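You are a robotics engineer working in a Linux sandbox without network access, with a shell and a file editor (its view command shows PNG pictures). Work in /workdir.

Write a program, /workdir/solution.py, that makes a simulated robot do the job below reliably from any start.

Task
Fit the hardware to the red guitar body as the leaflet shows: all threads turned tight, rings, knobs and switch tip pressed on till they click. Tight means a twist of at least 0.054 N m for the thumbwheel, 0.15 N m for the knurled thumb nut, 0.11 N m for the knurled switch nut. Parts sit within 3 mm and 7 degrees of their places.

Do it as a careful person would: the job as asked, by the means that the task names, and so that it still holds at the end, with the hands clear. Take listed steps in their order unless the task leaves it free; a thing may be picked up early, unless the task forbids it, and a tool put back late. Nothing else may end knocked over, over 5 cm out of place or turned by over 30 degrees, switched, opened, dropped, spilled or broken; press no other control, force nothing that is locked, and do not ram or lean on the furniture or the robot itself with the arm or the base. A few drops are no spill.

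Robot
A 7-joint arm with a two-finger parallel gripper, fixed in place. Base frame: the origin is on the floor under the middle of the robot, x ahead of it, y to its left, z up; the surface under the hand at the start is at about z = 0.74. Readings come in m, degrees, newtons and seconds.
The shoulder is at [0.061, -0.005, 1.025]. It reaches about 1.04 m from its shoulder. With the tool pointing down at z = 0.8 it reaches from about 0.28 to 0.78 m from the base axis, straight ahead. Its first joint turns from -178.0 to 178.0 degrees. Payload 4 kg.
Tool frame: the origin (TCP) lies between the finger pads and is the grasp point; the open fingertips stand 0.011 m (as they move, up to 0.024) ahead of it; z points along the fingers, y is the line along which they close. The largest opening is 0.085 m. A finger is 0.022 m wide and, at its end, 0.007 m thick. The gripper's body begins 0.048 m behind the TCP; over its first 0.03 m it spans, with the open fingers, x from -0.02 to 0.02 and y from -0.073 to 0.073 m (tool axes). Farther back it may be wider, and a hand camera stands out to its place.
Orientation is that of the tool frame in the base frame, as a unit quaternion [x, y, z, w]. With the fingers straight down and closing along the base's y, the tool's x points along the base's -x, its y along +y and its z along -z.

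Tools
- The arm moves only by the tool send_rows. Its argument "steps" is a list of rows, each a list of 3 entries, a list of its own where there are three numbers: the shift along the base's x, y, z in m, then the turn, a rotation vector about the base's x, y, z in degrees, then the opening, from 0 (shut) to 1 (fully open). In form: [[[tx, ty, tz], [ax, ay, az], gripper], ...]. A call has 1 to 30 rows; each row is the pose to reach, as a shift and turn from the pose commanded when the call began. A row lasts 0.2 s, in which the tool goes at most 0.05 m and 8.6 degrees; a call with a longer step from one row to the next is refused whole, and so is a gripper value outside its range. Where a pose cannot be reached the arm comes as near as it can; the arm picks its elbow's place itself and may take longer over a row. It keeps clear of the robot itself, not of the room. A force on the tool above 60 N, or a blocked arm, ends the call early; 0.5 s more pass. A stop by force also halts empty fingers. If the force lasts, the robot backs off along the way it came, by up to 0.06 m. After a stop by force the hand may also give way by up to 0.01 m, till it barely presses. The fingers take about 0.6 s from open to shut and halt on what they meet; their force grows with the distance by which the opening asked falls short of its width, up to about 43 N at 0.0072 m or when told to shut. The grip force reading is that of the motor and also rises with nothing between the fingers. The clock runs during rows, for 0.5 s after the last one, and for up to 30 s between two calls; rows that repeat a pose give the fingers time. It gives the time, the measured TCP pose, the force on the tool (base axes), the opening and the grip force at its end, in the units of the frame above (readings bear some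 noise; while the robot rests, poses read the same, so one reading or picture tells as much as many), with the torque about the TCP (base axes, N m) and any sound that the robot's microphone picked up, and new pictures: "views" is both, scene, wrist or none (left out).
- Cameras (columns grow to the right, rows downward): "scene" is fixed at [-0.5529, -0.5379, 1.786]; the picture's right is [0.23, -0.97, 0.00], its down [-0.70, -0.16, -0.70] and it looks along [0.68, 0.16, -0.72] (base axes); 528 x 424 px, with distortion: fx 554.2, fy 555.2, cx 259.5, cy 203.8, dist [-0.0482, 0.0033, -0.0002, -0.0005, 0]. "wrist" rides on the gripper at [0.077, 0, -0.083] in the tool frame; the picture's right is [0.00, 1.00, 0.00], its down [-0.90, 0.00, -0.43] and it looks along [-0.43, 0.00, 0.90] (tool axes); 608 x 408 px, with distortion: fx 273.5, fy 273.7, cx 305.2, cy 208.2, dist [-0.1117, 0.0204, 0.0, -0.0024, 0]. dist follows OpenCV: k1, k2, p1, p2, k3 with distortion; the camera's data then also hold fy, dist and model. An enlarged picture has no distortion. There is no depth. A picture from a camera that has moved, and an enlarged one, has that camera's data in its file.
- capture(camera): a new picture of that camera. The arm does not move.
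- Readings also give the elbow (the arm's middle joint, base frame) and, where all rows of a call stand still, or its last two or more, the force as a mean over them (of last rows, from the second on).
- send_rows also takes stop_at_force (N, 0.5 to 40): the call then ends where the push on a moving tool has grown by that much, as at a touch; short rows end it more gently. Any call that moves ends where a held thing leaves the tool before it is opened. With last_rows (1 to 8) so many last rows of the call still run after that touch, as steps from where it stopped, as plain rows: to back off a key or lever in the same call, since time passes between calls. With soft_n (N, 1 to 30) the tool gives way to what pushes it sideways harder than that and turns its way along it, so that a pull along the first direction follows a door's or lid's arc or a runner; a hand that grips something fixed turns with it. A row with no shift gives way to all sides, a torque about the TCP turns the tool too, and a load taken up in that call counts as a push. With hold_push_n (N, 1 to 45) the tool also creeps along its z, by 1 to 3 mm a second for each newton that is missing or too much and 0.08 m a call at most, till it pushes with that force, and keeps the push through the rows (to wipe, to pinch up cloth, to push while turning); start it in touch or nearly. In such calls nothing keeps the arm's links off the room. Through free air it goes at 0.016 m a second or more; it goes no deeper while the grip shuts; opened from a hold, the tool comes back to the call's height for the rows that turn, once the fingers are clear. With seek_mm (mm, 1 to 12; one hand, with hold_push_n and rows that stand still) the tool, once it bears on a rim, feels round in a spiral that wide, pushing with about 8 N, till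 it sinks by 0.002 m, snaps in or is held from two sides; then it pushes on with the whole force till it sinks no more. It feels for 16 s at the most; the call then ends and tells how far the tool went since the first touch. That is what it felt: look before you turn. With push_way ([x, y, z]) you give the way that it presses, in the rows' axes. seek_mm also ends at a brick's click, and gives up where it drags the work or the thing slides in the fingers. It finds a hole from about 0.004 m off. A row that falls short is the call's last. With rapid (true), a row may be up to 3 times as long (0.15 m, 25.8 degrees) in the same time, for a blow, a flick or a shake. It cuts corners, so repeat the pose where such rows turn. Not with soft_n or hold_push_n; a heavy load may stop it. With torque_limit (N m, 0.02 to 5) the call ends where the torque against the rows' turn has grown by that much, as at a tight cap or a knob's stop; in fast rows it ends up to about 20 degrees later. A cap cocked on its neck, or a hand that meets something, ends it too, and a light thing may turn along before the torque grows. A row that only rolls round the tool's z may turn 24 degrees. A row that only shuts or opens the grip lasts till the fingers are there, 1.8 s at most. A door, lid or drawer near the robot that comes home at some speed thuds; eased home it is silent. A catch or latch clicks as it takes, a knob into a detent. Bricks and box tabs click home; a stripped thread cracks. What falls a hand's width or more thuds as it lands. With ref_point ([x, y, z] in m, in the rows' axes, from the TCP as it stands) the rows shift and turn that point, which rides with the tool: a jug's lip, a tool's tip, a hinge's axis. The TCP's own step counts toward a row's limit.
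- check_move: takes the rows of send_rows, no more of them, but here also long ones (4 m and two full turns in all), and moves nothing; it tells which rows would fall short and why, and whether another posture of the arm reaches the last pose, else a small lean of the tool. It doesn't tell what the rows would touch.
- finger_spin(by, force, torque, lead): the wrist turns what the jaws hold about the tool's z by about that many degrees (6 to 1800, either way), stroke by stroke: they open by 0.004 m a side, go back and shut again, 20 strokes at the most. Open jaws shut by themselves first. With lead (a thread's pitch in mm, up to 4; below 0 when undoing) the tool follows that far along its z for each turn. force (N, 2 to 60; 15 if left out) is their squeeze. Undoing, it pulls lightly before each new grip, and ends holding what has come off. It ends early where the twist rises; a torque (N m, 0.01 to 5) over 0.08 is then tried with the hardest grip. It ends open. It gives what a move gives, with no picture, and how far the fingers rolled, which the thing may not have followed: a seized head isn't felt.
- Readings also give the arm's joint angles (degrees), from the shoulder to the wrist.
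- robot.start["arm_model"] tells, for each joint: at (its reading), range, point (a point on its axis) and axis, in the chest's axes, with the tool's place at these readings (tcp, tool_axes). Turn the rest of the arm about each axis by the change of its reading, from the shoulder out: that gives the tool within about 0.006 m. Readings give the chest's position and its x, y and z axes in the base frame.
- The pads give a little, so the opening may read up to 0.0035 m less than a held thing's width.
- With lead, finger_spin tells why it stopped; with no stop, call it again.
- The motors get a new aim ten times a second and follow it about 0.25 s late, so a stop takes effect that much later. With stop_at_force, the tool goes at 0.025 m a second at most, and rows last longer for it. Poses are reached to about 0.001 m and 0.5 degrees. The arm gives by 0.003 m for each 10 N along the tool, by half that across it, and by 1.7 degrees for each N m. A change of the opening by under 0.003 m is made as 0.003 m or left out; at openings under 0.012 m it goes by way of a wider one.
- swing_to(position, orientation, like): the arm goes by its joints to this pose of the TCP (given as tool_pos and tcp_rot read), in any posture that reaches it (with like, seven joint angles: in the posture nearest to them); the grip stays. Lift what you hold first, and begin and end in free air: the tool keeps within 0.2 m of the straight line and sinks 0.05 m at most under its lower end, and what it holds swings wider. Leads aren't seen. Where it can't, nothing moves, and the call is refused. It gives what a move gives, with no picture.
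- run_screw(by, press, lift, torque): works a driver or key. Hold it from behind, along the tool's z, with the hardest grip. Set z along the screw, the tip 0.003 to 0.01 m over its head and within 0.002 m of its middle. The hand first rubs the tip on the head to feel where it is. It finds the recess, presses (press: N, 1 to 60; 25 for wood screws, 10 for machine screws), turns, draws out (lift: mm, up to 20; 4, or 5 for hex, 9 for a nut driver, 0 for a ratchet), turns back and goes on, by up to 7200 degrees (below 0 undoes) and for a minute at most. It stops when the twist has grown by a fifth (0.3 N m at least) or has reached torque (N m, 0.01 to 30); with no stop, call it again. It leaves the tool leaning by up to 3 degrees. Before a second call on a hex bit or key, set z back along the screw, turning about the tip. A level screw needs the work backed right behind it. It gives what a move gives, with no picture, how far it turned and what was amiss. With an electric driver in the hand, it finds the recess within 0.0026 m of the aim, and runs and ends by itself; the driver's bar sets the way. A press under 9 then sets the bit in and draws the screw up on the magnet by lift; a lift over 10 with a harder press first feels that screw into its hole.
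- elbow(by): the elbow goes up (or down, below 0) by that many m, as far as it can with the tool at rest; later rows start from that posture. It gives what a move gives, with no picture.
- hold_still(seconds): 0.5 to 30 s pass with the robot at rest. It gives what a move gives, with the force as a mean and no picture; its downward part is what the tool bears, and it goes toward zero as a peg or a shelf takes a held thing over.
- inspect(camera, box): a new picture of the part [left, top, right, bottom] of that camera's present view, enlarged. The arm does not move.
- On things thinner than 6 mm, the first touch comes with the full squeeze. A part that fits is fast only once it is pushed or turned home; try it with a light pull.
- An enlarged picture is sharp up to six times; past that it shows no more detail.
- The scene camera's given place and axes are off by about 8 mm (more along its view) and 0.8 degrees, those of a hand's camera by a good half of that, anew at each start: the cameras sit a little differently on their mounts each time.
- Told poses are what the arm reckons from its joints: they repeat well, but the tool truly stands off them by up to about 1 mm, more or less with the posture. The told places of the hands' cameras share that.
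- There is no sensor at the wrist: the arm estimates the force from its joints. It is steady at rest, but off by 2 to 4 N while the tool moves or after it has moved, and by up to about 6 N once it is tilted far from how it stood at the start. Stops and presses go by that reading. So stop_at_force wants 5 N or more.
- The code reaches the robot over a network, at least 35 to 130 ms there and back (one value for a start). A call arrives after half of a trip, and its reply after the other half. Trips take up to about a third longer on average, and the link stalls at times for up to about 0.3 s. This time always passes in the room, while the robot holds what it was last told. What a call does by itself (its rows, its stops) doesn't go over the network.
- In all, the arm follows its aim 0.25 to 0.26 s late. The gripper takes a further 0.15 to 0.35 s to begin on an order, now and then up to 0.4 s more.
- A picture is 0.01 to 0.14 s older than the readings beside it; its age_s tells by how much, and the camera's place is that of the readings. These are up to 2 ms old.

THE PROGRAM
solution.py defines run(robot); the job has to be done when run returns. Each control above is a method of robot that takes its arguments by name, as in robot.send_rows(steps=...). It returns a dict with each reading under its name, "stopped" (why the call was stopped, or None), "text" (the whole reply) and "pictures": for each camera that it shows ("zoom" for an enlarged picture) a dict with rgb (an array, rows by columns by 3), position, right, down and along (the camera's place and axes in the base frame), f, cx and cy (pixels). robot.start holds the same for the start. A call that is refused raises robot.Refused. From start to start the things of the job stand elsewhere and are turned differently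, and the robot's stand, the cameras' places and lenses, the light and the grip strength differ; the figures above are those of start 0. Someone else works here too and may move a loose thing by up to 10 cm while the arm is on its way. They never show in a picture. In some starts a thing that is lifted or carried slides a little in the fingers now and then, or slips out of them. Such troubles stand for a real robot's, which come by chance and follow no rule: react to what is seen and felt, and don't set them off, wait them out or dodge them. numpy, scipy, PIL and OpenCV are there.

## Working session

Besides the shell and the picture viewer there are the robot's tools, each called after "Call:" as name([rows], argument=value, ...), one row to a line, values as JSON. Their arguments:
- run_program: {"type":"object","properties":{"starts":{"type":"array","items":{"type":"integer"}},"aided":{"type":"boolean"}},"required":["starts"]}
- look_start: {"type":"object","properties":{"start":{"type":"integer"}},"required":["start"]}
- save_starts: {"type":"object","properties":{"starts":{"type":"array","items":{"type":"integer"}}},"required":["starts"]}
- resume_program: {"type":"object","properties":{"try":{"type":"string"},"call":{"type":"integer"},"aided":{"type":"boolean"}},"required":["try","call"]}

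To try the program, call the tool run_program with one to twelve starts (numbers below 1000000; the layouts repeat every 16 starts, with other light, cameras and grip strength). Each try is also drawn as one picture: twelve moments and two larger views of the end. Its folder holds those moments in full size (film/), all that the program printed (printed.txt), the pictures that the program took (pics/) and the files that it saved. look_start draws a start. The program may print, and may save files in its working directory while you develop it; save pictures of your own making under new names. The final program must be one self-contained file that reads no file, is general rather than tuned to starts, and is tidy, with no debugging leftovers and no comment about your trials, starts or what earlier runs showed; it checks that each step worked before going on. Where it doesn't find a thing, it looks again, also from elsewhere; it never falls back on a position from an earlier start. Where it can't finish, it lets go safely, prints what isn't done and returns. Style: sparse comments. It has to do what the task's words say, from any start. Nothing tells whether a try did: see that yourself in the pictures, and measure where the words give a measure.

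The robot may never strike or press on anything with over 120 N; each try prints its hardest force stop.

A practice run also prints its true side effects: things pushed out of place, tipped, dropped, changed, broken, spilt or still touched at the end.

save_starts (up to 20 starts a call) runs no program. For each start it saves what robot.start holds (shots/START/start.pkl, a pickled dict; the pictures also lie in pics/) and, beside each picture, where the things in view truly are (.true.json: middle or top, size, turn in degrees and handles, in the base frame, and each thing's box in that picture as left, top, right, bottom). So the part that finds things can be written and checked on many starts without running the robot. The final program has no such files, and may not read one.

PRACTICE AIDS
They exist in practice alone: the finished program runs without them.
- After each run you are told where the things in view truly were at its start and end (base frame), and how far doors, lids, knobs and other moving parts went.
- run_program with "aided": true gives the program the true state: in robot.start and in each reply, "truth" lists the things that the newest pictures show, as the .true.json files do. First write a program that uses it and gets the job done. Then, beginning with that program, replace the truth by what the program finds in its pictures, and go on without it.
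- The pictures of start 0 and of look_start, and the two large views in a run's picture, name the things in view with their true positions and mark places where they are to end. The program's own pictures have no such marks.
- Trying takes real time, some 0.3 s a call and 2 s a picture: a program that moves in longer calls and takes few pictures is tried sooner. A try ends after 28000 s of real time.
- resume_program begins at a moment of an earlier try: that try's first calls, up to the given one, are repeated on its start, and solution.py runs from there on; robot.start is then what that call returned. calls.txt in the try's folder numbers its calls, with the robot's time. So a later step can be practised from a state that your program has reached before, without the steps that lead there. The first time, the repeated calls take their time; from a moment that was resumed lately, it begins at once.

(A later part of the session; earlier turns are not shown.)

```bash
cd /workdir; cat src/50_room.py src/60_hand.py src/70_grips.py
```

```text
# ---------------------------------------------------------------- free room

def filled(corners, n=7):
    """Points on the surface of a box given by its eight corners."""
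    w = np.c_[np.linspace(1, 0, n), np.linspace(0, 1, n)]
    points = np.einsum("ia,jb,kc,abcd->ijkd", w, w, w, corners.reshape(2, 2, 2, 3))
    shell = np.ones((n, n, n), bool)
    shell[1:-1, 1:-1, 1:-1] = False
    return points[shell]


HAND_BODY = np.vstack([filled(box(*limits) * MM) for limits in [
    ((-36, 36), (-45, 45), (-170, -85)), ((-42, 42), (-42, 42), (-330, -170)),
    ((38, 100), (-16, 16), (-127, -83)), ((38, 82), (-48, 48), (-167, -146)), ((-57, -34), (-20, 20), (-123, -83))]])


@lru_cache(None)
def hand_points(*openings):
    """Points on the fingers' ends, and on the rest of the hand, in the tool frame."""
    pieces = [[filled(piece) for piece in finger_boxes(opening)] for opening in openings]
    return np.vstack([p for each in pieces for p in each[:6]]), np.vstack(pieces[-1][6:] + [HAND_BODY])


LEAFLET_FOOT, LEAFLET_LEAN, LEAFLET_HEIGHT, WALL = 0.173, np.radians(30), 0.27, 0.382


class Relief:
    """The heights of all that stands on the table, on a millimetre grid."""
    CORNER = np.array([-650, -400])

    def __init__(self, table, leaflet, body, fitted, loose=()):
        self.table, self.body, self.back, self.leaflet = table, body, inverse(table), leaflet
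        self.z = np.full((900, 1300), TABLE_Z, np.float32)
        self.stand(carried(table, along(*MAT, 3)[0]))
        outline = self.cells(carried(body, along(BODY_OUTLINE, 0, 3)[0]))
        cv2.fillPoly(self.z, [outline], body[2, 3])
        cv2.polylines(self.z, [outline], True, body[2, 3], 2)
        for rim, z in [NECK_POCKET] + [(rim, -CAVITY_DEPTH) for rim, _ in RIMS.values()]:
            cv2.fillPoly(self.z, [self.cells(carried(body, along(rim, 0, 1)[0]))], body[2, 3] + z * MM)
        for solid in BODY_FEATURES.solids:
            self.stand(carried(body, solid.corners))
        for part in [*fitted, *loose]:
            pose = lifted(part.pose, 0.0025 * (part in loose and part.kind not in RESTS))
            hole = carried(pose, RING.shape.marks[0][0]) if part.kind is RING else None
            for solid in part.kind.shape.solids:
                self.stand(carried(pose, solid.corners), hole)
        self.grown = {}

    def cells(self, points):
        return np.round(carried(self.back, points)[..., :2] / MM - self.CORNER).astype(np.int32)

    def stand(self, corners, hole=None):
        mask = cv2.fillConvexPoly(np.zeros(self.z.shape, np.uint8), cv2.convexHull(self.cells(corners)), 1)
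        if hole is not None:
            cv2.fillConvexPoly(mask, cv2.convexHull(self.cells(hole)), 0)
        np.maximum(self.z, np.float32(corners[:, 2].max()), out=self.z, where=mask > 0)

    def heights(self, points, margin):
        """The greatest height within margin (mm) of each point."""
        if margin not in self.grown:
            kernel = cv2.getStructuringElement(cv2.MORPH_ELLIPSE if margin < 10 else cv2.MORPH_RECT,
                                               (2 * margin + 1,) * 2)
            self.grown[margin] = cv2.dilate(self.z, kernel)
        cells = np.clip(self.cells(points), 0, np.array(self.z.shape[::-1]) - 1)
        return self.grown[margin][cells[..., 1], cells[..., 0]]

    def depth(self, points, margin):
        return (self.heights(points, margin) - points[:, 2]).max()

    def intrusion(self, tool, openings, margin=1):
        """By how much the tool would have to rise to be clear."""
        ends, others = hand_points(*(round(opening, 3) for opening in openings))
        return max(self.depth(carried(tool, ends), margin), self.depth(carried(tool, others), 2 * margin + 1) + 0.003)

    def gap(self, tool, opening, load=np.zeros((0, 3))):
        """How far the hand and its load keep from the leaflet and the wall behind it."""
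        points = np.vstack(hand_points(round(opening, 3)) + (load,))
        x, y, z = carried(self.back @ tool, points).T
        before = (LEAFLET_FOOT - y) * np.cos(LEAFLET_LEAN) + z * np.sin(LEAFLET_LEAN)
        board = np.max([self.leaflet[0] - x, x - self.leaflet[1], before, -before - 0.04, z - LEAFLET_HEIGHT], axis=0)
        return min(board.min(), WALL - y.max())


def leaflet_sides(views, table):
    """Where the leaflet's stand ends to the left and right, along the body."""
    sides = []
    for xs in (np.arange(-0.3, -0.16, MM), np.arange(0.27, 0.13, -MM)):
        field = mosaic_edges(views, carried(table, grid(xs, np.arange(0.19, 0.31, MM))))
        lines = np.flatnonzero(np.percentile(ndimage.maximum_filter1d(field.real, 3), 25, axis=0) > 0.6)
        sides.append(xs[lines[0] if len(lines) else 0])
    return sides

# ---------------------------------------------------------------- the arm

FULL_OPENING = 0.085
ARM_GIVE = 0.0003


class Hand:
    """Moves the tool and takes pictures with its camera."""

    def __init__(self, robot):
        self.robot, self.reply = robot, robot.start
        self.order = robot.start["grip_width"]
        self.mount = NOMINAL_MOUNT
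        self.lens = robot.start["pictures"]["wrist"]
        self.offsets = []
        self.clicked = False
        model = robot.start["arm_model"]
        shoulder, elbow, wrist = (np.array(model["point"][i]) for i in (1, 3, 5))
        self.shoulder = np.r_[model["point"][0][:2], shoulder[2]] + robot.start["chest position"]
        self.links = [np.linalg.norm(v) for v in (elbow - shoulder, wrist - elbow, model["tcp"] - wrist)]

    @property
    def pose(self):
        return frame(self.reply["tool_pos"], Rotation.from_quat(self.reply["tcp_rot"]).as_matrix())

    @property
    def width(self):
        return self.reply["grip_width"]

    @property
    def flipped(self):
        """Whether the wrist has come to bend the other way, which leaves its last joint little room."""
        return self.reply["joint angles"][5] < 0

    def bearing(self, p):
        return heading(p - self.shoulder)

    def wrist(self, T):
        return T[:3, 3] - self.links[2] * T[:3, 2] - self.shoulder

    def joints(self, T):
        """Joint angles for a pose with the elbow up, or None where it is out of comfortable reach."""
        upper, fore, _ = self.links
        w = self.wrist(T)
        d = np.linalg.norm(w)
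        if not 0.27 < d < upper + fore - 0.008 or np.hypot(w[0], w[1]) < 0.17:
            return None
        bend = np.degrees(np.arccos((d * d - upper ** 2 - fore ** 2) / (2 * upper * fore)))
        raised = np.degrees(np.arccos(w[2] / d) - np.arccos((d * d + upper ** 2 - fore ** 2) / (2 * d * upper)))
        R = ((about(2, heading(w)) @ about(1, raised + bend)).T @ T @ about(2, 180))[:3, :3]
        roll, pitch, spin = heading(R[:, 2]), np.degrees(np.arccos(R[2, 2])), heading(R[2] * (-1, 1, 1))
        if abs(roll) > 130 or not 12 < pitch < 111 or abs(spin) > 155:
            return None
        return [heading(w), raised, 0.0, bend, -roll, pitch, -spin]

    def within_reach(self, T):
        """The pose, drawn toward the shoulder if need be."""
        w = self.wrist(T)
        room = np.sqrt(max((sum(self.links[:2]) - 0.007) ** 2 - w[2] ** 2, 0.01))
        excess = max(0.0, np.hypot(w[0], w[1]) - room)
        return frame(-excess * unit(w * (1, 1, 0))) @ T

    def ask(self, control, **arguments):
        try:
            self.reply = getattr(self.robot, control)(**arguments)
        except self.robot.Refused as refusal:
            raise Setback(f"the robot refused a move: {refusal}") from None
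        self.clicked |= "snap" in str(self.reply.get("heard"))
        return self.reply["stopped"]

    def rows(self, poses, openings=None):
        now = self.pose
        grips = np.clip(np.divide(openings or [self.order] * len(poses), FULL_OPENING), 0, 1)
        return [[(T[:3, 3] - now[:3, 3]).tolist(), np.degrees(rotvec(T @ inverse(now))).tolist(), float(grip)]
                for T, grip in zip(poses, grips)]

    def send(self, poses, openings=None, **options):
        return self.ask("send_rows", steps=self.rows(poses, openings), **options)

    def keeps_clear(self, *goals):
        """Whether the arm keeps off the robot's own stand on its way through the poses."""
        poses = self.path([self.pose, *goals])
        try:
            verdict = self.robot.check_move(steps=self.rows(poses[::-1][::1 + len(poses) // 8][::-1]))
        except self.robot.Refused:
            return True
        return "robot's body" not in verdict["text"]

    def line(self, goal, step=0.03, rest=1, **options):
        """Goes straight to a nearby pose."""
        now = self.pose
        shift, turn = goal[:3, 3] - now[:3, 3], rotvec(goal @ inverse(now))
        n = int(min(30 - rest, 1 + max(np.linalg.norm(shift) / step, np.degrees(np.linalg.norm(turn)) / 8)))
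        poses = [frame(now[:3, 3] + shift * s, rotation(turn * s) @ now[:3, :3]) for s in np.arange(1, n + 1) / n]
        return self.send(poses + poses[-1:] * rest, **options)

    def settle(self, goal):
        """Goes to a nearby pose and makes up for what the arm falls short of it."""
        self.line(goal, 0.01, rest=3)
        if not alike(self.pose, goal, 0.0002, 0.23):
            self.line(goal, rest=3)

    def unload(self):
        """Takes back what the arm has given under a push."""
        push = self.reply["wrist_force"][2]
        if push > 3.5:
            self.send([lifted(self.pose, (push - 1.5) * ARM_GIVE)] * 2)

    def lower(self, goal, force=7):
        """Creeps down to a pose till something is touched; tells how far above it the tool is."""
        self.line(goal, 0.001, stop_at_force=force)
        self.unload()
        return self.pose[2, 3] - goal[2, 3]

    def push(self, force, **options):
        self.send([self.pose] * 10, hold_push_n=force, push_way=[0, 0, -1], **options)
        self.unload()

    def roll(self, poses, opening, **options):
        """Sets the fingers at the first pose, then goes through the others."""
        openings, self.order = [self.order] + [opening] * (len(poses) + 1), opening
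        return self.send(poses[:1] + poses + poses[-1:], openings, **options)

    def unwound(self, T):
        """Position, lean and yaw of a pose, the yaw counted the way the wrist can turn."""
        lean = arc(-UP, T[:3, 2])
        bearing = self.bearing(T[:3, 3])
        yaw = bearing + wrapped(heading(rotation(-lean) @ T[:3, 0]) - bearing)
        return np.r_[T[:3, 3], np.degrees(lean[:2]), yaw]

    def path(self, waypoints):
        """Poses a row apart from the first waypoint to the last."""
        states = [self.unwound(T) for T in waypoints]
        poses = [waypoints[0]]
        for a, b in zip(states, states[1:]):
            turn = np.linalg.norm(b[3:5] - a[3:5]) + abs(b[5] - a[5])
            n = int(1 + max(np.linalg.norm(b[:3] - a[:3]) / 0.025, turn / 7.5))
            for s in np.linspace(a, b, n + 1)[1:]:
                lean = rotation(np.radians([s[3], s[4], 0]))
                poses.append(self.within_reach(frame(s[:3], lean @ pointing(s[:3], s[5])[:3, :3])))
        return poses[:-1] + waypoints[-1:]

    def follow(self, waypoints):
        """Goes through free air by way of the given poses."""
        poses = [self.pose]
        for T in waypoints:
            poses += self.path([poses[-1], T])[1:]
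        if abs(self.reply["joint angles"][2]) > 45:
            self.ask("elbow", by=0.3)
        for i in range(1, len(poses), 22):
            rows = self.path([self.pose, poses[i]])[1:] + poses[i + 1:i + 22]
            if self.send(rows) or not alike(self.pose, rows[-1], 0.015, 6):
                raise Setback(f"the arm was held up on its way ({self.reply['stopped'] or 'out of reach'})")

    def swing(self, T):
        """Goes to a pose by the joints, ending with the elbow up."""
        self.ask("swing_to", position=T[:3, 3].tolist(), like=[float(a) for a in self.joints(T)],
                 orientation=Rotation.from_matrix(T[:3, :3]).as_quat().tolist())

    def unflip(self):
        """Swings the wrist back to its usual posture, high above the table."""
        self.line(self.within_reach(lifted(self.pose, TABLE_Z + 0.36 - self.pose[2, 3])))
        bearing = self.bearing(self.pose[:3, 3])
        place = carried(level(np.r_[self.shoulder[:2], TABLE_Z + 0.36], bearing), [0.43, 0, 0])
        self.line(frame(place, self.pose[:3, :3]))
        self.swing(pointing(place, bearing, 35))

    def open(self, opening):
        self.order = opening
        self.send([self.pose] * 2)

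    def wrap(self, picture):
        camera = told_pose(picture)
        tool = camera @ inverse(NOMINAL_MOUNT)
        self.offsets.append(tool[:3, 3] - self.reply["tool_pos"])
        tool[:3, 3] = self.reply["tool_pos"] + (self.offsets[-1] - np.mean(self.offsets, 0)) / 2
        return View(picture, tool @ self.mount, tool, self.width)

    def zoom(self, centre, half):
        """The enlarged picture round a pixel of the hand camera."""
        size = np.array(self.lens["rgb"].shape[1::-1])
        half = np.clip(half, size / 12, size / 2)
        centre = np.clip(centre, half, size - half)
        corners = np.r_[centre - half, centre + half].round()
        return self.robot.inspect(camera="wrist", box=[int(c) for c in corners])["pictures"]["zoom"]

    def look(self, points):
        """A view that takes in the given points."""
        uv = View(self.lens, self.pose @ self.mount).project(np.asarray(points))
        return self.wrap(self.zoom((uv.min(0) + uv.max(0)) / 2, np.ptp(uv, axis=0) / 2))

    def aimed(self, target, distance, yaw, lean):
        """A pose whose camera faces the target, leaning or turned otherwise where the reach asks for it."""
        outward = wrapped(self.bearing(target) - yaw)
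        changes = sorted(product(np.linspace(0, 1, 5), range(-30, 56, 5)), key=lambda c: abs(c[1]) + 30 * c[0])
        for share, more in changes:
            T = pointing((0, 0, 0), yaw + share * outward, np.clip(lean + more, -25, 55))
            camera = T @ self.mount
            T[:3, 3] = target - distance * camera[:3, 2] - camera[:3, 3]
            if self.joints(T):
                return T
        raise Setback("the camera cannot be brought there")


# ---------------------------------------------------------------- grips

class Hold:
    """Two opposite faces to pinch (mm): their distance, top, and how far down the pads should and must reach.

    From a final hold the part can be fitted, with the fingers up to slant degrees off its axis.
    """

    def __init__(self, width, top, bite, least, way=None, at=(0, 0), final=True, slant=0):
        self.width, self.top, self.bite, self.least = np.multiply([width, top, bite, least], MM)
        self.way, self.at, self.final, self.slant = way, np.r_[at, 0] * MM, final, slant


def spread_along(width, top, bite, least, *offsets):
    return [Hold(width, top, bite, least, 0, (0, y), final=False) for y in (0, *offsets, *np.negative(offsets))]


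HOLDS = {
    WHEEL: [Hold(18, 5, 5.5, 2.8)],
    THUMB_NUT: [Hold(21, 10, 7.5, 4)],
    SWITCH_NUT: [Hold(19, 6.5, 5.5, 3.5)],
    WASHER: [Hold(36, 2, 6, 1.4, slant=40)],
    KNOB: [Hold(25, 13, 10.5, 6)],
    TIP: [Hold(9.2, 13.6, 10, 7)],
    PAD: [Hold(37.5, 8, 6, 5, 0), Hold(69.5, 8, 6.5, 5, 90, final=False)] + spread_along(37.5, 8, 7, 5, 18),
    PICKUP: [Hold(38, 21.5, 8.2, 7, 0), Hold(70, 21.5, 16, 8, 90, final=False)] + spread_along(38, 21.5, 16, 8, 15),
    RING: [Hold(48, 7, 5.5, 4.5, 0)] + spread_along(48, 7, 6, 3, 24)
    + [Hold(8.3, 7, 6, 3, 90, (0, y), final=False) for y in (-39.7, 39.7)],
    TAILPIECE: [Hold(18.4, 14.5, 12.5, 10, 0), Hold(58.2, 14.5, 6, 5, 90, final=False)]
    + spread_along(18.4, 14.5, 13, 9, 16),
    BRIDGE: [Hold(12, 10, 8, 5, 0)] + spread_along(12, 10, 9, 5, 20, 34),
    GUARD: [Hold(45.5, 2.5, 6, 1.8, 80, (22, -0.8), slant=40), Hold(45.5, 2.5, 6, 1.8, 85, (0, 2), final=False),
            Hold(41, 2.5, 6, 1.8, 85, (-20, 4), final=False)],
}
TUMBLED_HOLDS = {
    (TIP, 1): [Hold(9.2, 9, 8.5, 7, 90, (1, 0), slant=38), Hold(9.2, 9, 8.5, 7, 90, (-1, 0), final=False),
               Hold(17, 9, 8.5, 7, 0, final=False)],
    (TAILPIECE, 1): spread_along(14.5, 18.4, 13, 6, 16) + [Hold(58.2, 18.4, 14, 6, 90, (6, 0), final=False)]
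    + [Hold(7.8, 18.4, 14, 9, 0, (-3.4, y), final=False) for y in (-43, 43)],
    (TAILPIECE, 2): spread_along(18.4, 14.5, 9, 5, 16, 30, 43),
    (BRIDGE, 1): spread_along(12, 11.9, 10, 5, 18, 36),
    (BRIDGE, 2): spread_along(12, 12.8, 9.5, 5, 18, 36),
}
LEANS = (0, 10, 20, 30, 38, 46, 54, 60, 64, -15, -30)
Grip = namedtuple("Grip", "tool held width opening bite risk cost final")


def holds_of(part):
    kind, lies = part.kind, posture(part.pose)
    if (kind, lies) in TUMBLED_HOLDS:
        return TUMBLED_HOLDS[kind, lies]
    if lies == 0:
        return HOLDS[kind]
    width, length, height = kind.width / MM, kind.length / MM, kind.height / MM
    if lies == 2:
        return [Hold(length, height, height - 1.5, height / 2, 90 if kind.period else None, final=False)]
    x = np.clip(12 - height / 2, 1, height / 2 + 3)
    return [Hold(length, width, min(width - 1.5, width / 2 + 10), width / 2 + 2.5, 90, (at, 0), final=False)
            for at in (x, -x)]


def toppling(kind, held, lying):
    """The tool's pose from which a part too long for the jaws, if held by its +y end, falls into a posture."""
    for turn in (0, 180) if kind in (TAILPIECE, BRIDGE) else ():
        tool = kind.tipped(lying) @ inverse(held @ about(2, turn))
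        if tool[2, 2] < -0.42 and carried(tool, 0.018 * UP)[1] > kind.length / 2 - 0.011:
            return tool


def regrips(kind, held, width):
    """How often a part so held must be laid down and taken again, a quarter turn each time."""
    points = np.vstack(hand_points(round(width, 3)))
    for count, lying in enumerate(kind.preferred):
        tool = lying @ inverse(held)
        if tool[2, 2] < -0.42 and carried(tool, points)[:, 2].min() > -0.0045:
            return count + 1
        if toppling(kind, held, lying) is not None:
            return count + 1.2
    return 3


def pinch(base, hold, yaw, lean, roll):
    """The tool pose that puts the pads' lowest corners as far down the hold as they should go."""
    T = pointing((0, 0, 0), yaw, lean)
    slope = np.tan(np.radians(abs(lean) + 0.01))
    side = np.copysign(1, lean)
    corner = carried(T, [-0.011 * side, 0, fingertip(hold.width)])
    back = side * min(0.011 * np.cos(np.radians(lean)), 0.0015 * (1 / slope - slope))
    ahead = about(2, yaw)[:3, 0]
    T[:3, 3] = -corner - back * ahead
    return base @ frame(hold.at + UP * (hold.top - hold.bite), rotation(ahead * np.radians(roll))) @ T


def grips(part, relief, hand, awkward=False):
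    """The ways to take hold of a part where it lies, the best first; awkward ones turn it as the jaws close."""
    kind, down = part.kind, about(0, 180)
    base = part.pose @ inverse(kind.postures[posture(part.pose)])
    outward = hand.bearing(part.middle)
    found = []
    for hold in holds_of(part):
        if hold.way is None:
            yaws, skews, rolls = outward - heading(base[:3, 0]) + np.arange(-150, 151, 3 if awkward else 10), [0], [0, 11]
        else:
            yaws, skews, rolls = (hold.way + 90, hold.way - 90), [0, 13, 25, 35], [0, 11, 22, 33]
        skews = {sign * a for a in skews for sign in (-1, 1)} if awkward else [0]
        rolls = {sign * a for a in rolls for sign in (-1, 1)} if awkward and hold.top > hold.width / 3 else [0]
        for yaw, skew, lean, roll in product(yaws, skews, LEANS, rolls):
            span = hold.width / np.cos(np.radians(skew)) + 0.022 * np.tan(np.radians(abs(skew)))
            span += hold.top * np.sin(np.radians(abs(roll)))
            tool = pinch(base, hold, yaw + skew, lean, roll)
            if (span > FULL_OPENING - 0.005 or tilt_of(tool) > 65 or abs(tool[2, 1]) > (0.55 if awkward else 0.3)
                    or not hand.joints(lifted(tool, 0.01))):
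                continue
            for gap, margin, penalty in ((0.011, 3, 0), (0.008, 2, 1), (0.005, 1, 3)):
                opening = min(span + gap, FULL_OPENING)
                rise = max(0.0, relief.intrusion(tool, (hold.width, opening), margin) + 0.0004)
                if hold.bite - rise >= hold.least and relief.gap(tool, opening) > (4 * margin - 2) * MM:
                    risk = penalty + 3 * awkward + 4 * (rise / max(hold.bite - hold.least, 0.002)) ** 2
                    cost = (risk + rise / hold.bite + tilt_of(tool) / 20 + 8 * abs(tool[2, 1])
                            + (abs(skew) + abs(roll) / 2) / 6 + np.linalg.norm(hold.at) * 40
                            + abs(wrapped(heading(tool[:3, 0]) - outward)) / 120)
                    held = inverse(lifted(pinch(base, hold, yaw, lean, 0), rise)) @ part.pose
                    held = down @ kind.plain(down @ held)
                    final = hold.final and not (skew or roll) and -held[2, 2] > np.cos(np.radians(hold.slant + 0.5))
                    cost += 0 if final else 7 * regrips(kind, held, hold.width)
                    found.append(Grip(lifted(tool, rise), held, hold.width, opening, hold.bite - rise, risk, cost, final))
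                    break
    if found or awkward:
        return sorted(found, key=lambda grip: grip.cost)
    return grips(part, relief, hand, awkward=True)
```

```bash
cd /workdir; cat src/80_bench.py src/85_handling.py
```

```text
# ---------------------------------------------------------------- looking round and moving about

PATIENCE = 9000  # seconds


class Bench:
    """Knows where things are, and moves the hand among them."""

    def __init__(self, robot):
        self.robot, self.hand = robot, Hand(robot)
        self.table, self.body, self.leaflet = None, None, (-0.3, 0.27)
        self.loose, self.fitted, self.held, self.placed = [], [], None, None
        self.grip, self.failed_grips, self.last_seen = None, [], None

    @property
    def load(self):
        return carried(self.held.pose, self.held.kind.corners) if self.held else np.zeros((0, 3))

    @property
    def known(self):
        return self.loose + self.fitted + ([self.held] if self.held else [])

    @property
    def missing(self):
        return [kind for kind in KINDS if sum(part.kind is kind for part in self.known) < kind.count]

    def relief(self, *without):
        loose = [part for part in self.loose if part not in without]
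        return Relief(self.table, self.leaflet, self.body, self.fitted, loose)

    def floor_under(self, part):
        heights = self.relief(*self.loose).heights(carried(part.pose, part.kind.corners), 0)
        return float(np.percentile(heights, 60, method="lower"))

    def lost(self, part, why):
        """Forgets a part, to be looked for round where it was, and gives the setback to raise."""
        self.last_seen = self.hand.pose[:3, 3] if part is self.held else part.middle
        self.loose = [other for other in self.loose if other is not part]
        self.held = None
        return Setback(f"the {part.kind.name} {why}")

    def mind_time(self):
        if self.hand.reply["clock"] > PATIENCE:
            raise Defeat("it takes too long")

    def spot_body(self):
        """The body's rough pose, seen from above where the scene camera shows it or else from other places."""
        hand, scene = self.hand, self.robot.start["pictures"]["scene"]
        spots = [carried(rough_body(View(scene, told_pose(scene)))[1], [-0.02, -0.03, 0])]
        for spot in spots + [carried(about(2, a), [0.48, 0, TABLE_Z + BODY_HEIGHT]) for a in (0, -45, -90, 45, 90)]:
            hand.swing(hand.aimed(spot, 0.42, hand.bearing(spot), 25.5))
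            score, body = rough_body(hand.wrap(hand.zoom(np.zeros(2), np.full(2, np.inf))))
            if score > 0.25:
                return body
        raise Defeat("the guitar body is nowhere to be seen")

    def find_body(self):
        """Measures the body's pose and the hand camera's mount from all round."""
        hand, body = self.hand, self.spot_body()
        views, poses = [], []
        for x, distance, yaw, lean in [(0, 0.26, 0, 10), (-0.09, 0.25, 80, 0), (0.09, 0.25, 80, 5),
                                       (-0.09, 0.25, -80, 5), (0.09, 0.25, -80, 0), (0, 0.21, 0, -5)]:
            hand.follow([hand.aimed(carried(body, [x, 0, 0]), distance, heading(body[:3, 1]) + yaw, lean)])
            view = hand.look(carried(body, padded(box([-0.065, 0.065], [-0.036, 0.036], [0]), 0.012 if views else 0.03)))
            score, pose = locate_body(view, body)
            if score > 0.45:
                if not views:
                    body = level(np.r_[pose[:2, 3], body[2, 3]], heading(pose[:3, 0]))
                views.append(view)
                poses.append(pose)
        if len(views) < 4:
            raise Setback("the body's cavities are not seen")
        mount, body, error = calibrate(views, poses)
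        if error > MM:
            raise Setback("the views of the body disagree")
        hand.mount, self.body, self.table = mount, body, lifted(body, -BODY_HEIGHT)

    def move_body(self, body):
        """Takes a new pose for the body, and for all that it carries."""
        for part in self.fitted + [part for part in self.loose if part.on_body] + [self.placed] * bool(self.placed):
            part.pose = body @ inverse(self.body) @ part.pose
        self.body = body

    def check_body(self):
        """Looks at the whole body, and follows it if it has slid."""
        fittings = np.array([np.r_[at, 0] * MM for at in FITTINGS])
        self.travel(self.viewpoint(carried(self.body, [-0.03, -0.02, 0]), 0.33, 0, 22))
        view = self.look(carried(self.body, padded(fittings, 0.03)))
        found = locate_body(view, self.body, heights=(0, 7))[1]
        guesses = self.body, level(np.r_[found[:2, 3], self.body[2, 3]], heading(found[:3, 0]))
        view.screens = []
        fits = [refine([view], BODY_FEATURES, guess, (1.5, 1.5, 0.01, 0.01, 0.01, 0.6)) for guess in guesses]
        score, body = max(((support([view], BODY_FEATURES, fit), fit) for fit in fits), key=lambda fit: fit[0])
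        slid = np.linalg.norm(carried(body - self.body, fittings), axis=1).max()
        if slid > 0.0015 and score > max(0.45, support([view], BODY_FEATURES, self.body) + 0.1):
            self.move_body(body)

    def overlook(self, target, tiles, half):
        """Views of tiles of the table from a pose above them."""
        self.travel(target)
        return [self.look(carried(self.table, box([x - half[0], x + half[0]], [y - half[1], y + half[1]], [0])))
                for x, y in tiles]

    def survey(self, kinds=KINDS + RESTS):
        """Finds the loose parts and their rests beside the body and in front of it."""
        self.hand.order = FULL_OPENING
        found, sides = [], []
        for x, y, lean in ((-0.345, 0.06, 25.5), (-0.015, -0.19, 12), (0.315, 0.06, 25.5)):
            above = self.hand.aimed(carried(self.table, [x, y, 0]), 0.42, heading(self.table[:3, 1]), lean)
            if y > 0:
                views = self.overlook(above, [(x, y + shift) for shift in (-0.18, 0, 0.18)], (0.15, 0.1))
                found += sightings(views, kinds, self.table @ frame([x, y, 0]), (0.13, 0.27))
                sides += views
            else:
                views = self.overlook(above, [(x - 0.12, -0.16), (x + 0.12, -0.16)], (0.14, 0.09))
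                found += sightings(views, kinds, self.table @ frame([x, -0.16, 0]), (0.21, 0.045))
        self.leaflet = leaflet_sides(sides, self.table)
        self.loose = [part for part in self.loose if part.on_body or part.views or part.kind not in kinds]
        self.loose += sifted(found, self.known)

    def take_stock(self):
        """Surveys again, and looks on the body for what is then missing."""
        kinds = [kind for kind in KINDS if kind not in self.missing]
        self.survey(kinds + RESTS)
        for kind, x in product(kinds, (-0.11, 0.07)):
            if kind in self.missing:
                self.scan(kind, x, 0, 0)

    def scan(self, kind, x, y, yaw):
        """Looks widely round a place for a part that lies flat, on the table or on the body."""
        above = self.viewpoint(carried(self.table, [x, y, 0]), 0.36, yaw, 22)
        views = self.overlook(above, [(x, y - 0.06), (x, y + 0.06)], (0.14, 0.08))
        found = []
        for surface in [self.table] + [lifted(self.table, BODY_HEIGHT)] * bool(abs(x + 0.02) < 0.33):
            found += [part for part in sightings(views, [kind], surface @ frame([x, y, 0]), (0.125, 0.125), 0.06)
                      if abs(self.floor_under(part) - surface[2, 3]) < 0.022]
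        for part in sifted(found, self.known):
            self.hunt(kind, *carried(inverse(self.table), part.middle)[:2], yaw, 0.025)

    def hunt(self, kind, x, y, yaw, half=0.065):
        """Looks close to a place for a part in any attitude, from above and then from the sides."""
        relief, spot, found = self.relief(), carried(self.table, [x, y, 0]), []
        spot[2] = relief.heights(spot, 0)
        self.travel(self.viewpoint(spot, 0.28, yaw, 25))
        ring = spot + np.c_[circle(2 * (half + kind.radius)), np.zeros(36)]
        hunt = Hunt(self.look(ring), kind, relief, self.known)
        for poses in islice(hunt.suspects(spot, half), 3):
            side_views = []
            for turn in (-60, 60):
                self.travel(self.viewpoint(poses[0][:3, 3], 0.21, turn, -5))
                side_views.append(self.view_of(poses[0], kind, 0.025))
            found.append(hunt.confirmed(poses, side_views))
            if found[-1].score > 0.8:
                break
        best = max(found, key=lambda part: part.score, default=None)
        if best and best.score > (0.5 if yaw else 0.62):
            self.loose.append(best)

    def search(self, kind):
        """Looks where a part was last seen, then ever farther from there, then all over again from other sides."""
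        self.hand.order = FULL_OPENING
        wide = [(x, y) for y in (-0.09, 0.1) for x in (-0.36, -0.14, 0.08, 0.31)] + [(-0.36, 0.27), (0.31, 0.27)]
        close = [(x, y) for x in np.arange(-0.41, 0.4, 0.13) for y in np.arange(-0.14, 0.3, 0.13)
                 if y < LEAFLET_FOOT or not self.leaflet[0] < x < self.leaflet[1]]
        looks = [(self.scan, at, 0.6) for at in wide] + [(self.hunt, at, 1.0) for at in close]
        if self.last_seen is not None:
            near = carried(inverse(self.table), self.last_seen)[:2]
            looks = [(self.scan, near, 0.0), (self.hunt, near, 0.0)] + looks
            looks.sort(key=lambda look: look[2] * np.linalg.norm(near - look[1]))
        rounds = sorted(product((0, 70, -70), enumerate(looks)), key=lambda r: r[1][0] * (5 if r[0] else 1))
        for yaw, (_, (look, at, _)) in rounds:
            self.mind_time()
            try:
                look(kind, *at, yaw)
            except Setback as setback:
                print(f"Passing over a place: {setback}.")
            if kind not in self.missing:
                return
        raise Defeat(f"a {kind.name} is nowhere to be seen")

    def headroom(self, relief, tool):
        """By how much a pose must rise for the hand and its load to be well clear."""
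        hand = self.hand
        if self.held:
            need = max(relief.intrusion(tool, [hand.width], 6), relief.depth(carried(tool, self.load), 6)) + 0.01
        else:
            need = relief.intrusion(tool, np.linspace(*sorted((hand.order, hand.width)), 3), 6) + 0.022
        return max(0.0, need)

    def route(self, goal):
        """The way to a pose, low over what is in the way and round the leaflet."""
        hand, relief, load = self.hand, self.relief(), self.load
        opening = max(hand.order, hand.width)

        def detour(T):
            x, y, _ = carried(relief.back, T[:3, 3])
            side = min(0, self.leaflet[0] - 0.13 - x) if x < 0 else max(0, self.leaflet[1] + 0.13 - x)
            aside = frame(self.table[:3, 0] * side * (y > 0.15)) @ T
            return [aside, frame(-self.table[:3, 1] * max(0, y - 0.04)) @ aside]

        def raised(poses):
            need = np.array([self.headroom(relief, T) for T in poses])
            s = np.cumsum([0] + [np.linalg.norm((a - b)[:2, 3]) + 0.003 for a, b in zip(poses, poses[1:])])
            z = np.array([T[2, 3] for T in poses])
            slack = (np.abs(s[:, None] - s) - 0.02).clip(0) + 1.0 * (need == 0)
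            rise = ((z + need - slack).max(1) - z).clip(0)
            return [hand.within_reach(lifted(T, h)) for T, h in zip(poses, rise)]
        start = hand.pose
        out, back = detour(start), detour(goal)
        wanted = min([0.015] + [relief.gap(T, opening, load) - 0.002 for T in (start, goal)])
        routes = []
        for way in ([], [out[1], back[1]], out + back[::-1]):
            poses = raised(hand.path([start] + way + [goal]))
            routes.append((min(wanted, *(relief.gap(T, opening, load) for T in poses)), poses))
            if routes[-1][0] >= wanted:
                break
        gap, poses = max(routes, key=lambda route: route[0])
        if gap < min(wanted, 0) - 0.003:
            raise Setback("there is no way round the leaflet")
        return poses + [goal, goal]

    def travel(self, goal):
        hand = self.hand
        for _ in range(2):
            if hand.flipped and not self.held:
                hand.unflip()
            hand.follow(self.route(goal))
            if self.held or not hand.flipped:
                return

    def look(self, points):
        view = self.hand.look(points)
        view.screens = [(part.kind.shape, part.pose) for part in self.fitted]
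        return view

    def view_of(self, pose, kind, margin=0.008):
        return self.look(padded(carried(pose, kind.corners), margin))

    def viewpoint(self, target, distance, yaw, lean):
        """A free pose from which to see the target."""
        relief, hand = self.relief(), self.hand
        for back, turn in product((0, 0.04, 0.09, 0.16), (0, -30, 30, -60, 60)):
            T = hand.aimed(target, distance + back, hand.bearing(target) + yaw + turn, lean)
            if relief.gap(T, hand.order) > 0.015 and relief.intrusion(T, [hand.order], 6) < -0.01 and hand.keeps_clear(T):
                return T
        raise Setback("there is no room to look from")


# ---------------------------------------------------------------- picking up and setting down

TOPPLE_GAP = 0.024


class Handler(Bench):
    """Picks parts up and lays them down."""

    def watch(self, part):
        """Corrects a loose part's pose from a close look."""
        view = self.view_of(part.pose, part.kind)
        part.views = part.views[-2:] + [view]
        pose = fit_part(part.views, part.kind, part.pose, self.floor_under(part), 0.06)
        upright = frame(UP * part.kind.height / 2, pose[:3, :3].T)
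        pose = refine([view], part.kind.shape, pose, (0.6, 0.6, 0.01, 0.01, 0.01, 0.01), upright)
        afloat = (len(part.views) < 3 and not part.kind.perch
                  and self.relief(part).depth(carried(pose, part.kind.inside), 3) < -0.003)
        if afloat or support([view], part.kind.shape, pose) < 0.5:
            raise self.lost(part, "is not where it was")
        part.pose = pose

    def study(self, part):
        """Looks from two sides at a part that may have slid askew on its rest."""
        if part.kind in (WHEEL, WASHER) and not part.views:
            for yaw in (-60, 60):
                self.travel(self.viewpoint(part.middle, 0.2, yaw, -5))
                self.watch(part)

    def best_grip(self, part):
        """The best grip that the arm can get to and that has not failed before."""
        def cost(grip):
            return grip.cost + 4 * sum(alike(grip.tool, T, 0.01, 15) for T in self.failed_grips)
        for grip in sorted(grips(part, self.relief(part), self.hand), key=cost)[:30]:
            if self.hand.keeps_clear(self.hand.within_reach(grip.tool @ frame(-0.045 * UP)), grip.tool):
                return grip
        raise self.lost(part, "cannot be gripped where it seems to lie")

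    def neighbour_to_move(self, part):
        """A loose part that is too close for a safe grip on this one, if there is any."""
        def risk(target, *gone):
            return min((grip.risk for grip in grips(target, self.relief(target, *gone), self.hand)), default=99)
        near = sorted((other for other in self.loose if other is not part and other.kind not in RESTS
                       and part.gap_to(other) < 0.04), key=part.gap_to)
        worry = risk(part) if near else 0
        if worry >= 2 and risk(part, *near) <= worry - 2:
            return min((other for other in near if risk(other) < worry), key=lambda other: risk(part, other), default=None)

    def approach(self, part):
        """Comes close to a part, looking on the way, till the best grip holds good."""
        hand = self.hand
        self.study(part)
        for looks in range(5):
            self.grip = self.best_grip(part)
            start = self.grip.tool @ frame(-0.045 * UP)
            if looks and alike(start, hand.pose, 0.008, 11.5):
                break
            hand.order = self.grip.opening
            self.travel(hand.within_reach(start))
            self.watch(part)
        return self.grip

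    def grasp(self, part, grip):
        hand = self.hand
        hand.order = grip.opening
        hand.line(grip.tool @ frame(-0.028 * UP), rest=2)
        hand.line(grip.tool, 0.003, stop_at_force=8)
        if apart(hand.pose, grip.tool) > 0.0025:
            hand.line(hand.pose @ frame(-0.02 * UP))
            raise self.lost(part, "has something in the fingers' way")
        if grip.bite < 0.0035 and hand.lower(lifted(grip.tool, -0.006)) > 0.0008:
            hand.line(lifted(hand.pose, fingertip(grip.width) - fingertip(grip.opening) - 0.0008))
        elif abs(hand.pose[2, 3] - grip.tool[2, 3]) > 0.0005:
            hand.line(grip.tool, 0.001, rest=2, stop_at_force=8)
        hand.open(max(0.0, grip.width - 0.009))
        if not -0.004 < hand.width - grip.width < 0.003:
            raise self.lost(part, "was not gripped")
        self.loose.remove(part)
        miss = inverse(hand.pose) @ grip.tool
        part.pose, part.views = nudge(np.r_[miss[:3, 3], rotvec(miss)] * (1, 0, 1, 0, 1, 0)) @ grip.held, []
        self.held = part
        if hand.line(hand.within_reach(lifted(hand.pose, 0.016)), 0.004, stop_at_force=15):
            raise self.lost(part, "did not come up")
        self.feel_hold()

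    @property
    def slipped(self):
        return self.held and self.hand.width < min(self.hand.order + 0.002, self.grip.width - 0.004)

    def feel_hold(self):
        if self.slipped:
            raise self.lost(self.held, "has slipped out of the fingers")

    def spoiled(self, why):
        """Marks the grip as one to be changed, and gives the setback to raise."""
        self.grip = self.grip._replace(final=False)
        return Setback(f"the {self.held.kind.name} {why}")

    def check_hold(self):
        """Measures how the part sits between the fingers: as it was taken, or sunk, or shifted in any way."""
        self.feel_hold()
        part, shape = self.held, self.held.kind.shape
        view = self.view_of(self.hand.pose @ part.pose, part.kind, 0.006)
        axes = frame(UP * part.kind.height / 2, part.pose[:3, :3].T)
        guesses = [((0.5, 0.3, 0.01, 0.01, 0.01, 0.5), 0.1)]
        if tilt_of(part.pose) < 10:
            guesses += [((0.2, 0.3, 2, 0.01, 0.01, 0.5), 0.03), ((2, 0.3, 2, 2, 6, 2), 0.0)]
        fits = []
        for spread, odds in guesses:
            fit = refine([view], shape, view.tool @ part.pose, spread, axes)
            score, held = support([view], shape, fit), inverse(view.tool) @ fit
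            if score > 0.5:
                fits.append((score + odds - 0.1 * max(0.0, abs(held[0, 3] - part.pose[0, 3]) / MM - 0.6), held))
        if not fits:
            raise self.spoiled("sits askew in the fingers")
        part.pose = max(fits, key=lambda fit: fit[0])[1]

    def let_go(self, gap=0.008, back=0.03):
        hand = self.hand
        self.held = None
        hand.open(min(hand.width + gap, FULL_OPENING))
        hand.line(hand.within_reach(hand.pose @ frame(-back * UP)), 0.01)

    def strain(self, relief, tool, gap):
        """How awkward it is to let go at a pose, and by how much the fingers must stay above it."""
        hand = self.hand
        joints = hand.joints(lifted(tool, 0.035)) and hand.joints(tool)
        if not joints or relief.gap(tool, hand.width + gap, self.load) < 0.01:
            return np.inf, 0.0
        rise = max(0.0, relief.intrusion(tool, (hand.width, hand.width + gap), 2))
        return rise / 0.002 + abs(joints[6]) / 70 + abs(joints[4]) / 90, rise

    def resting_places(self, lying, surface, patches, margin):
        """Free poses for the held part on patches of a surface, the easiest first."""
        part, relief, places = self.held, self.relief(), []
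        footprint = part.kind.inside * (1.1, 1.1, 1)
        for at, yaw in product(patches, range(0, 360, 15)):
            pose = surface @ level(np.r_[at, 0] * MM, yaw) @ lying
            under, tool = carried(pose, footprint), pose @ inverse(part.pose)
            if np.abs(np.r_[relief.heights(under, 0), relief.heights(under, margin)] - surface[2, 3]).max() < MM:
                cost, rise = self.strain(relief, tool, 0.012)
                if cost < np.inf and rise < 0.005 and tool[2, 2] < -0.4:
                    places.append((cost, pose, rise))
        return [place[1:] for place in sorted(places, key=lambda place: place[0])]

    def brinks(self, lying):
        """Tool poses that let the held part fall into a posture on the body, the lower finger beyond the edge."""
        kind, relief, places = self.held.kind, self.relief(), []
        tool = toppling(kind, self.held.pose, lying)
        if tool is None:
            return []
        room = grid(np.linspace(-0.022, 0.022, 9), np.linspace(-0.008 - kind.length / 2, kind.length / 2, 23))
        for (point, way), turn, inset in product(zip(*along(BODY_OUTLINE, 0, 12)), (-15, 0, 15), (0.021, 0.016)):
            place = self.body @ level(point, heading(-way) + turn) @ frame([0, -inset, 0])
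            heights = relief.heights(carried(place, room), 0) - self.body[2, 3]
            if heights.max() < MM and heights[room[..., 1] < 0.008].min() > -MM:
                cost, rise = self.strain(relief, place @ tool, TOPPLE_GAP)
                if cost < np.inf and rise == 0:
                    places.append((cost - 100 * inset + abs(turn) / 30, place @ tool))
        return [tool for _, tool in sorted(places, key=lambda place: place[0])]

    def lay(self, tool, height, gap):
        """Lowers the held part till it touches, or to a height above a pose, and lets go."""
        self.travel(lifted(tool, height + 0.014))
        self.feel_hold()
        self.hand.lower(lifted(tool, height))
        self.let_go(gap)

    def set_aside(self):
        """Lays the held part down, the right way up if it can be, where it can be taken in a better grip."""
        part, relief = self.held, self.relief()
        grounds = [(self.body, FREE_PATCHES, 4), (self.table, TABLE_PATCHES, 13)][::-1 if part.hinders else 1]
        for turns_left, lying in enumerate(part.kind.preferred):
            places = self.resting_places(lying, *grounds[0]) or self.resting_places(lying, *grounds[1])
            if places:
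                break
            for tool in self.brinks(lying)[:10]:
                if self.hand.keeps_clear(lifted(tool, 0.012)):
                    self.lay(tool, -0.003, TOPPLE_GAP)
                    self.last_seen = carried(tool, part.middle)
                    return self.search(part.kind)
        else:
            raise Setback(f"there is no place to lay the {part.kind.name} down")
        pose, rise = next((place for place in places[:40] if any(
            grip.cost < 6 + 7 * turns_left for grip in grips(Part(part.kind, place[0]), relief, self.hand))), places[0])
        self.lay(pose @ inverse(part.pose), rise - 0.001, 0.01)
        part.pose, part.hinders = pose, False
        self.loose.append(part)
```

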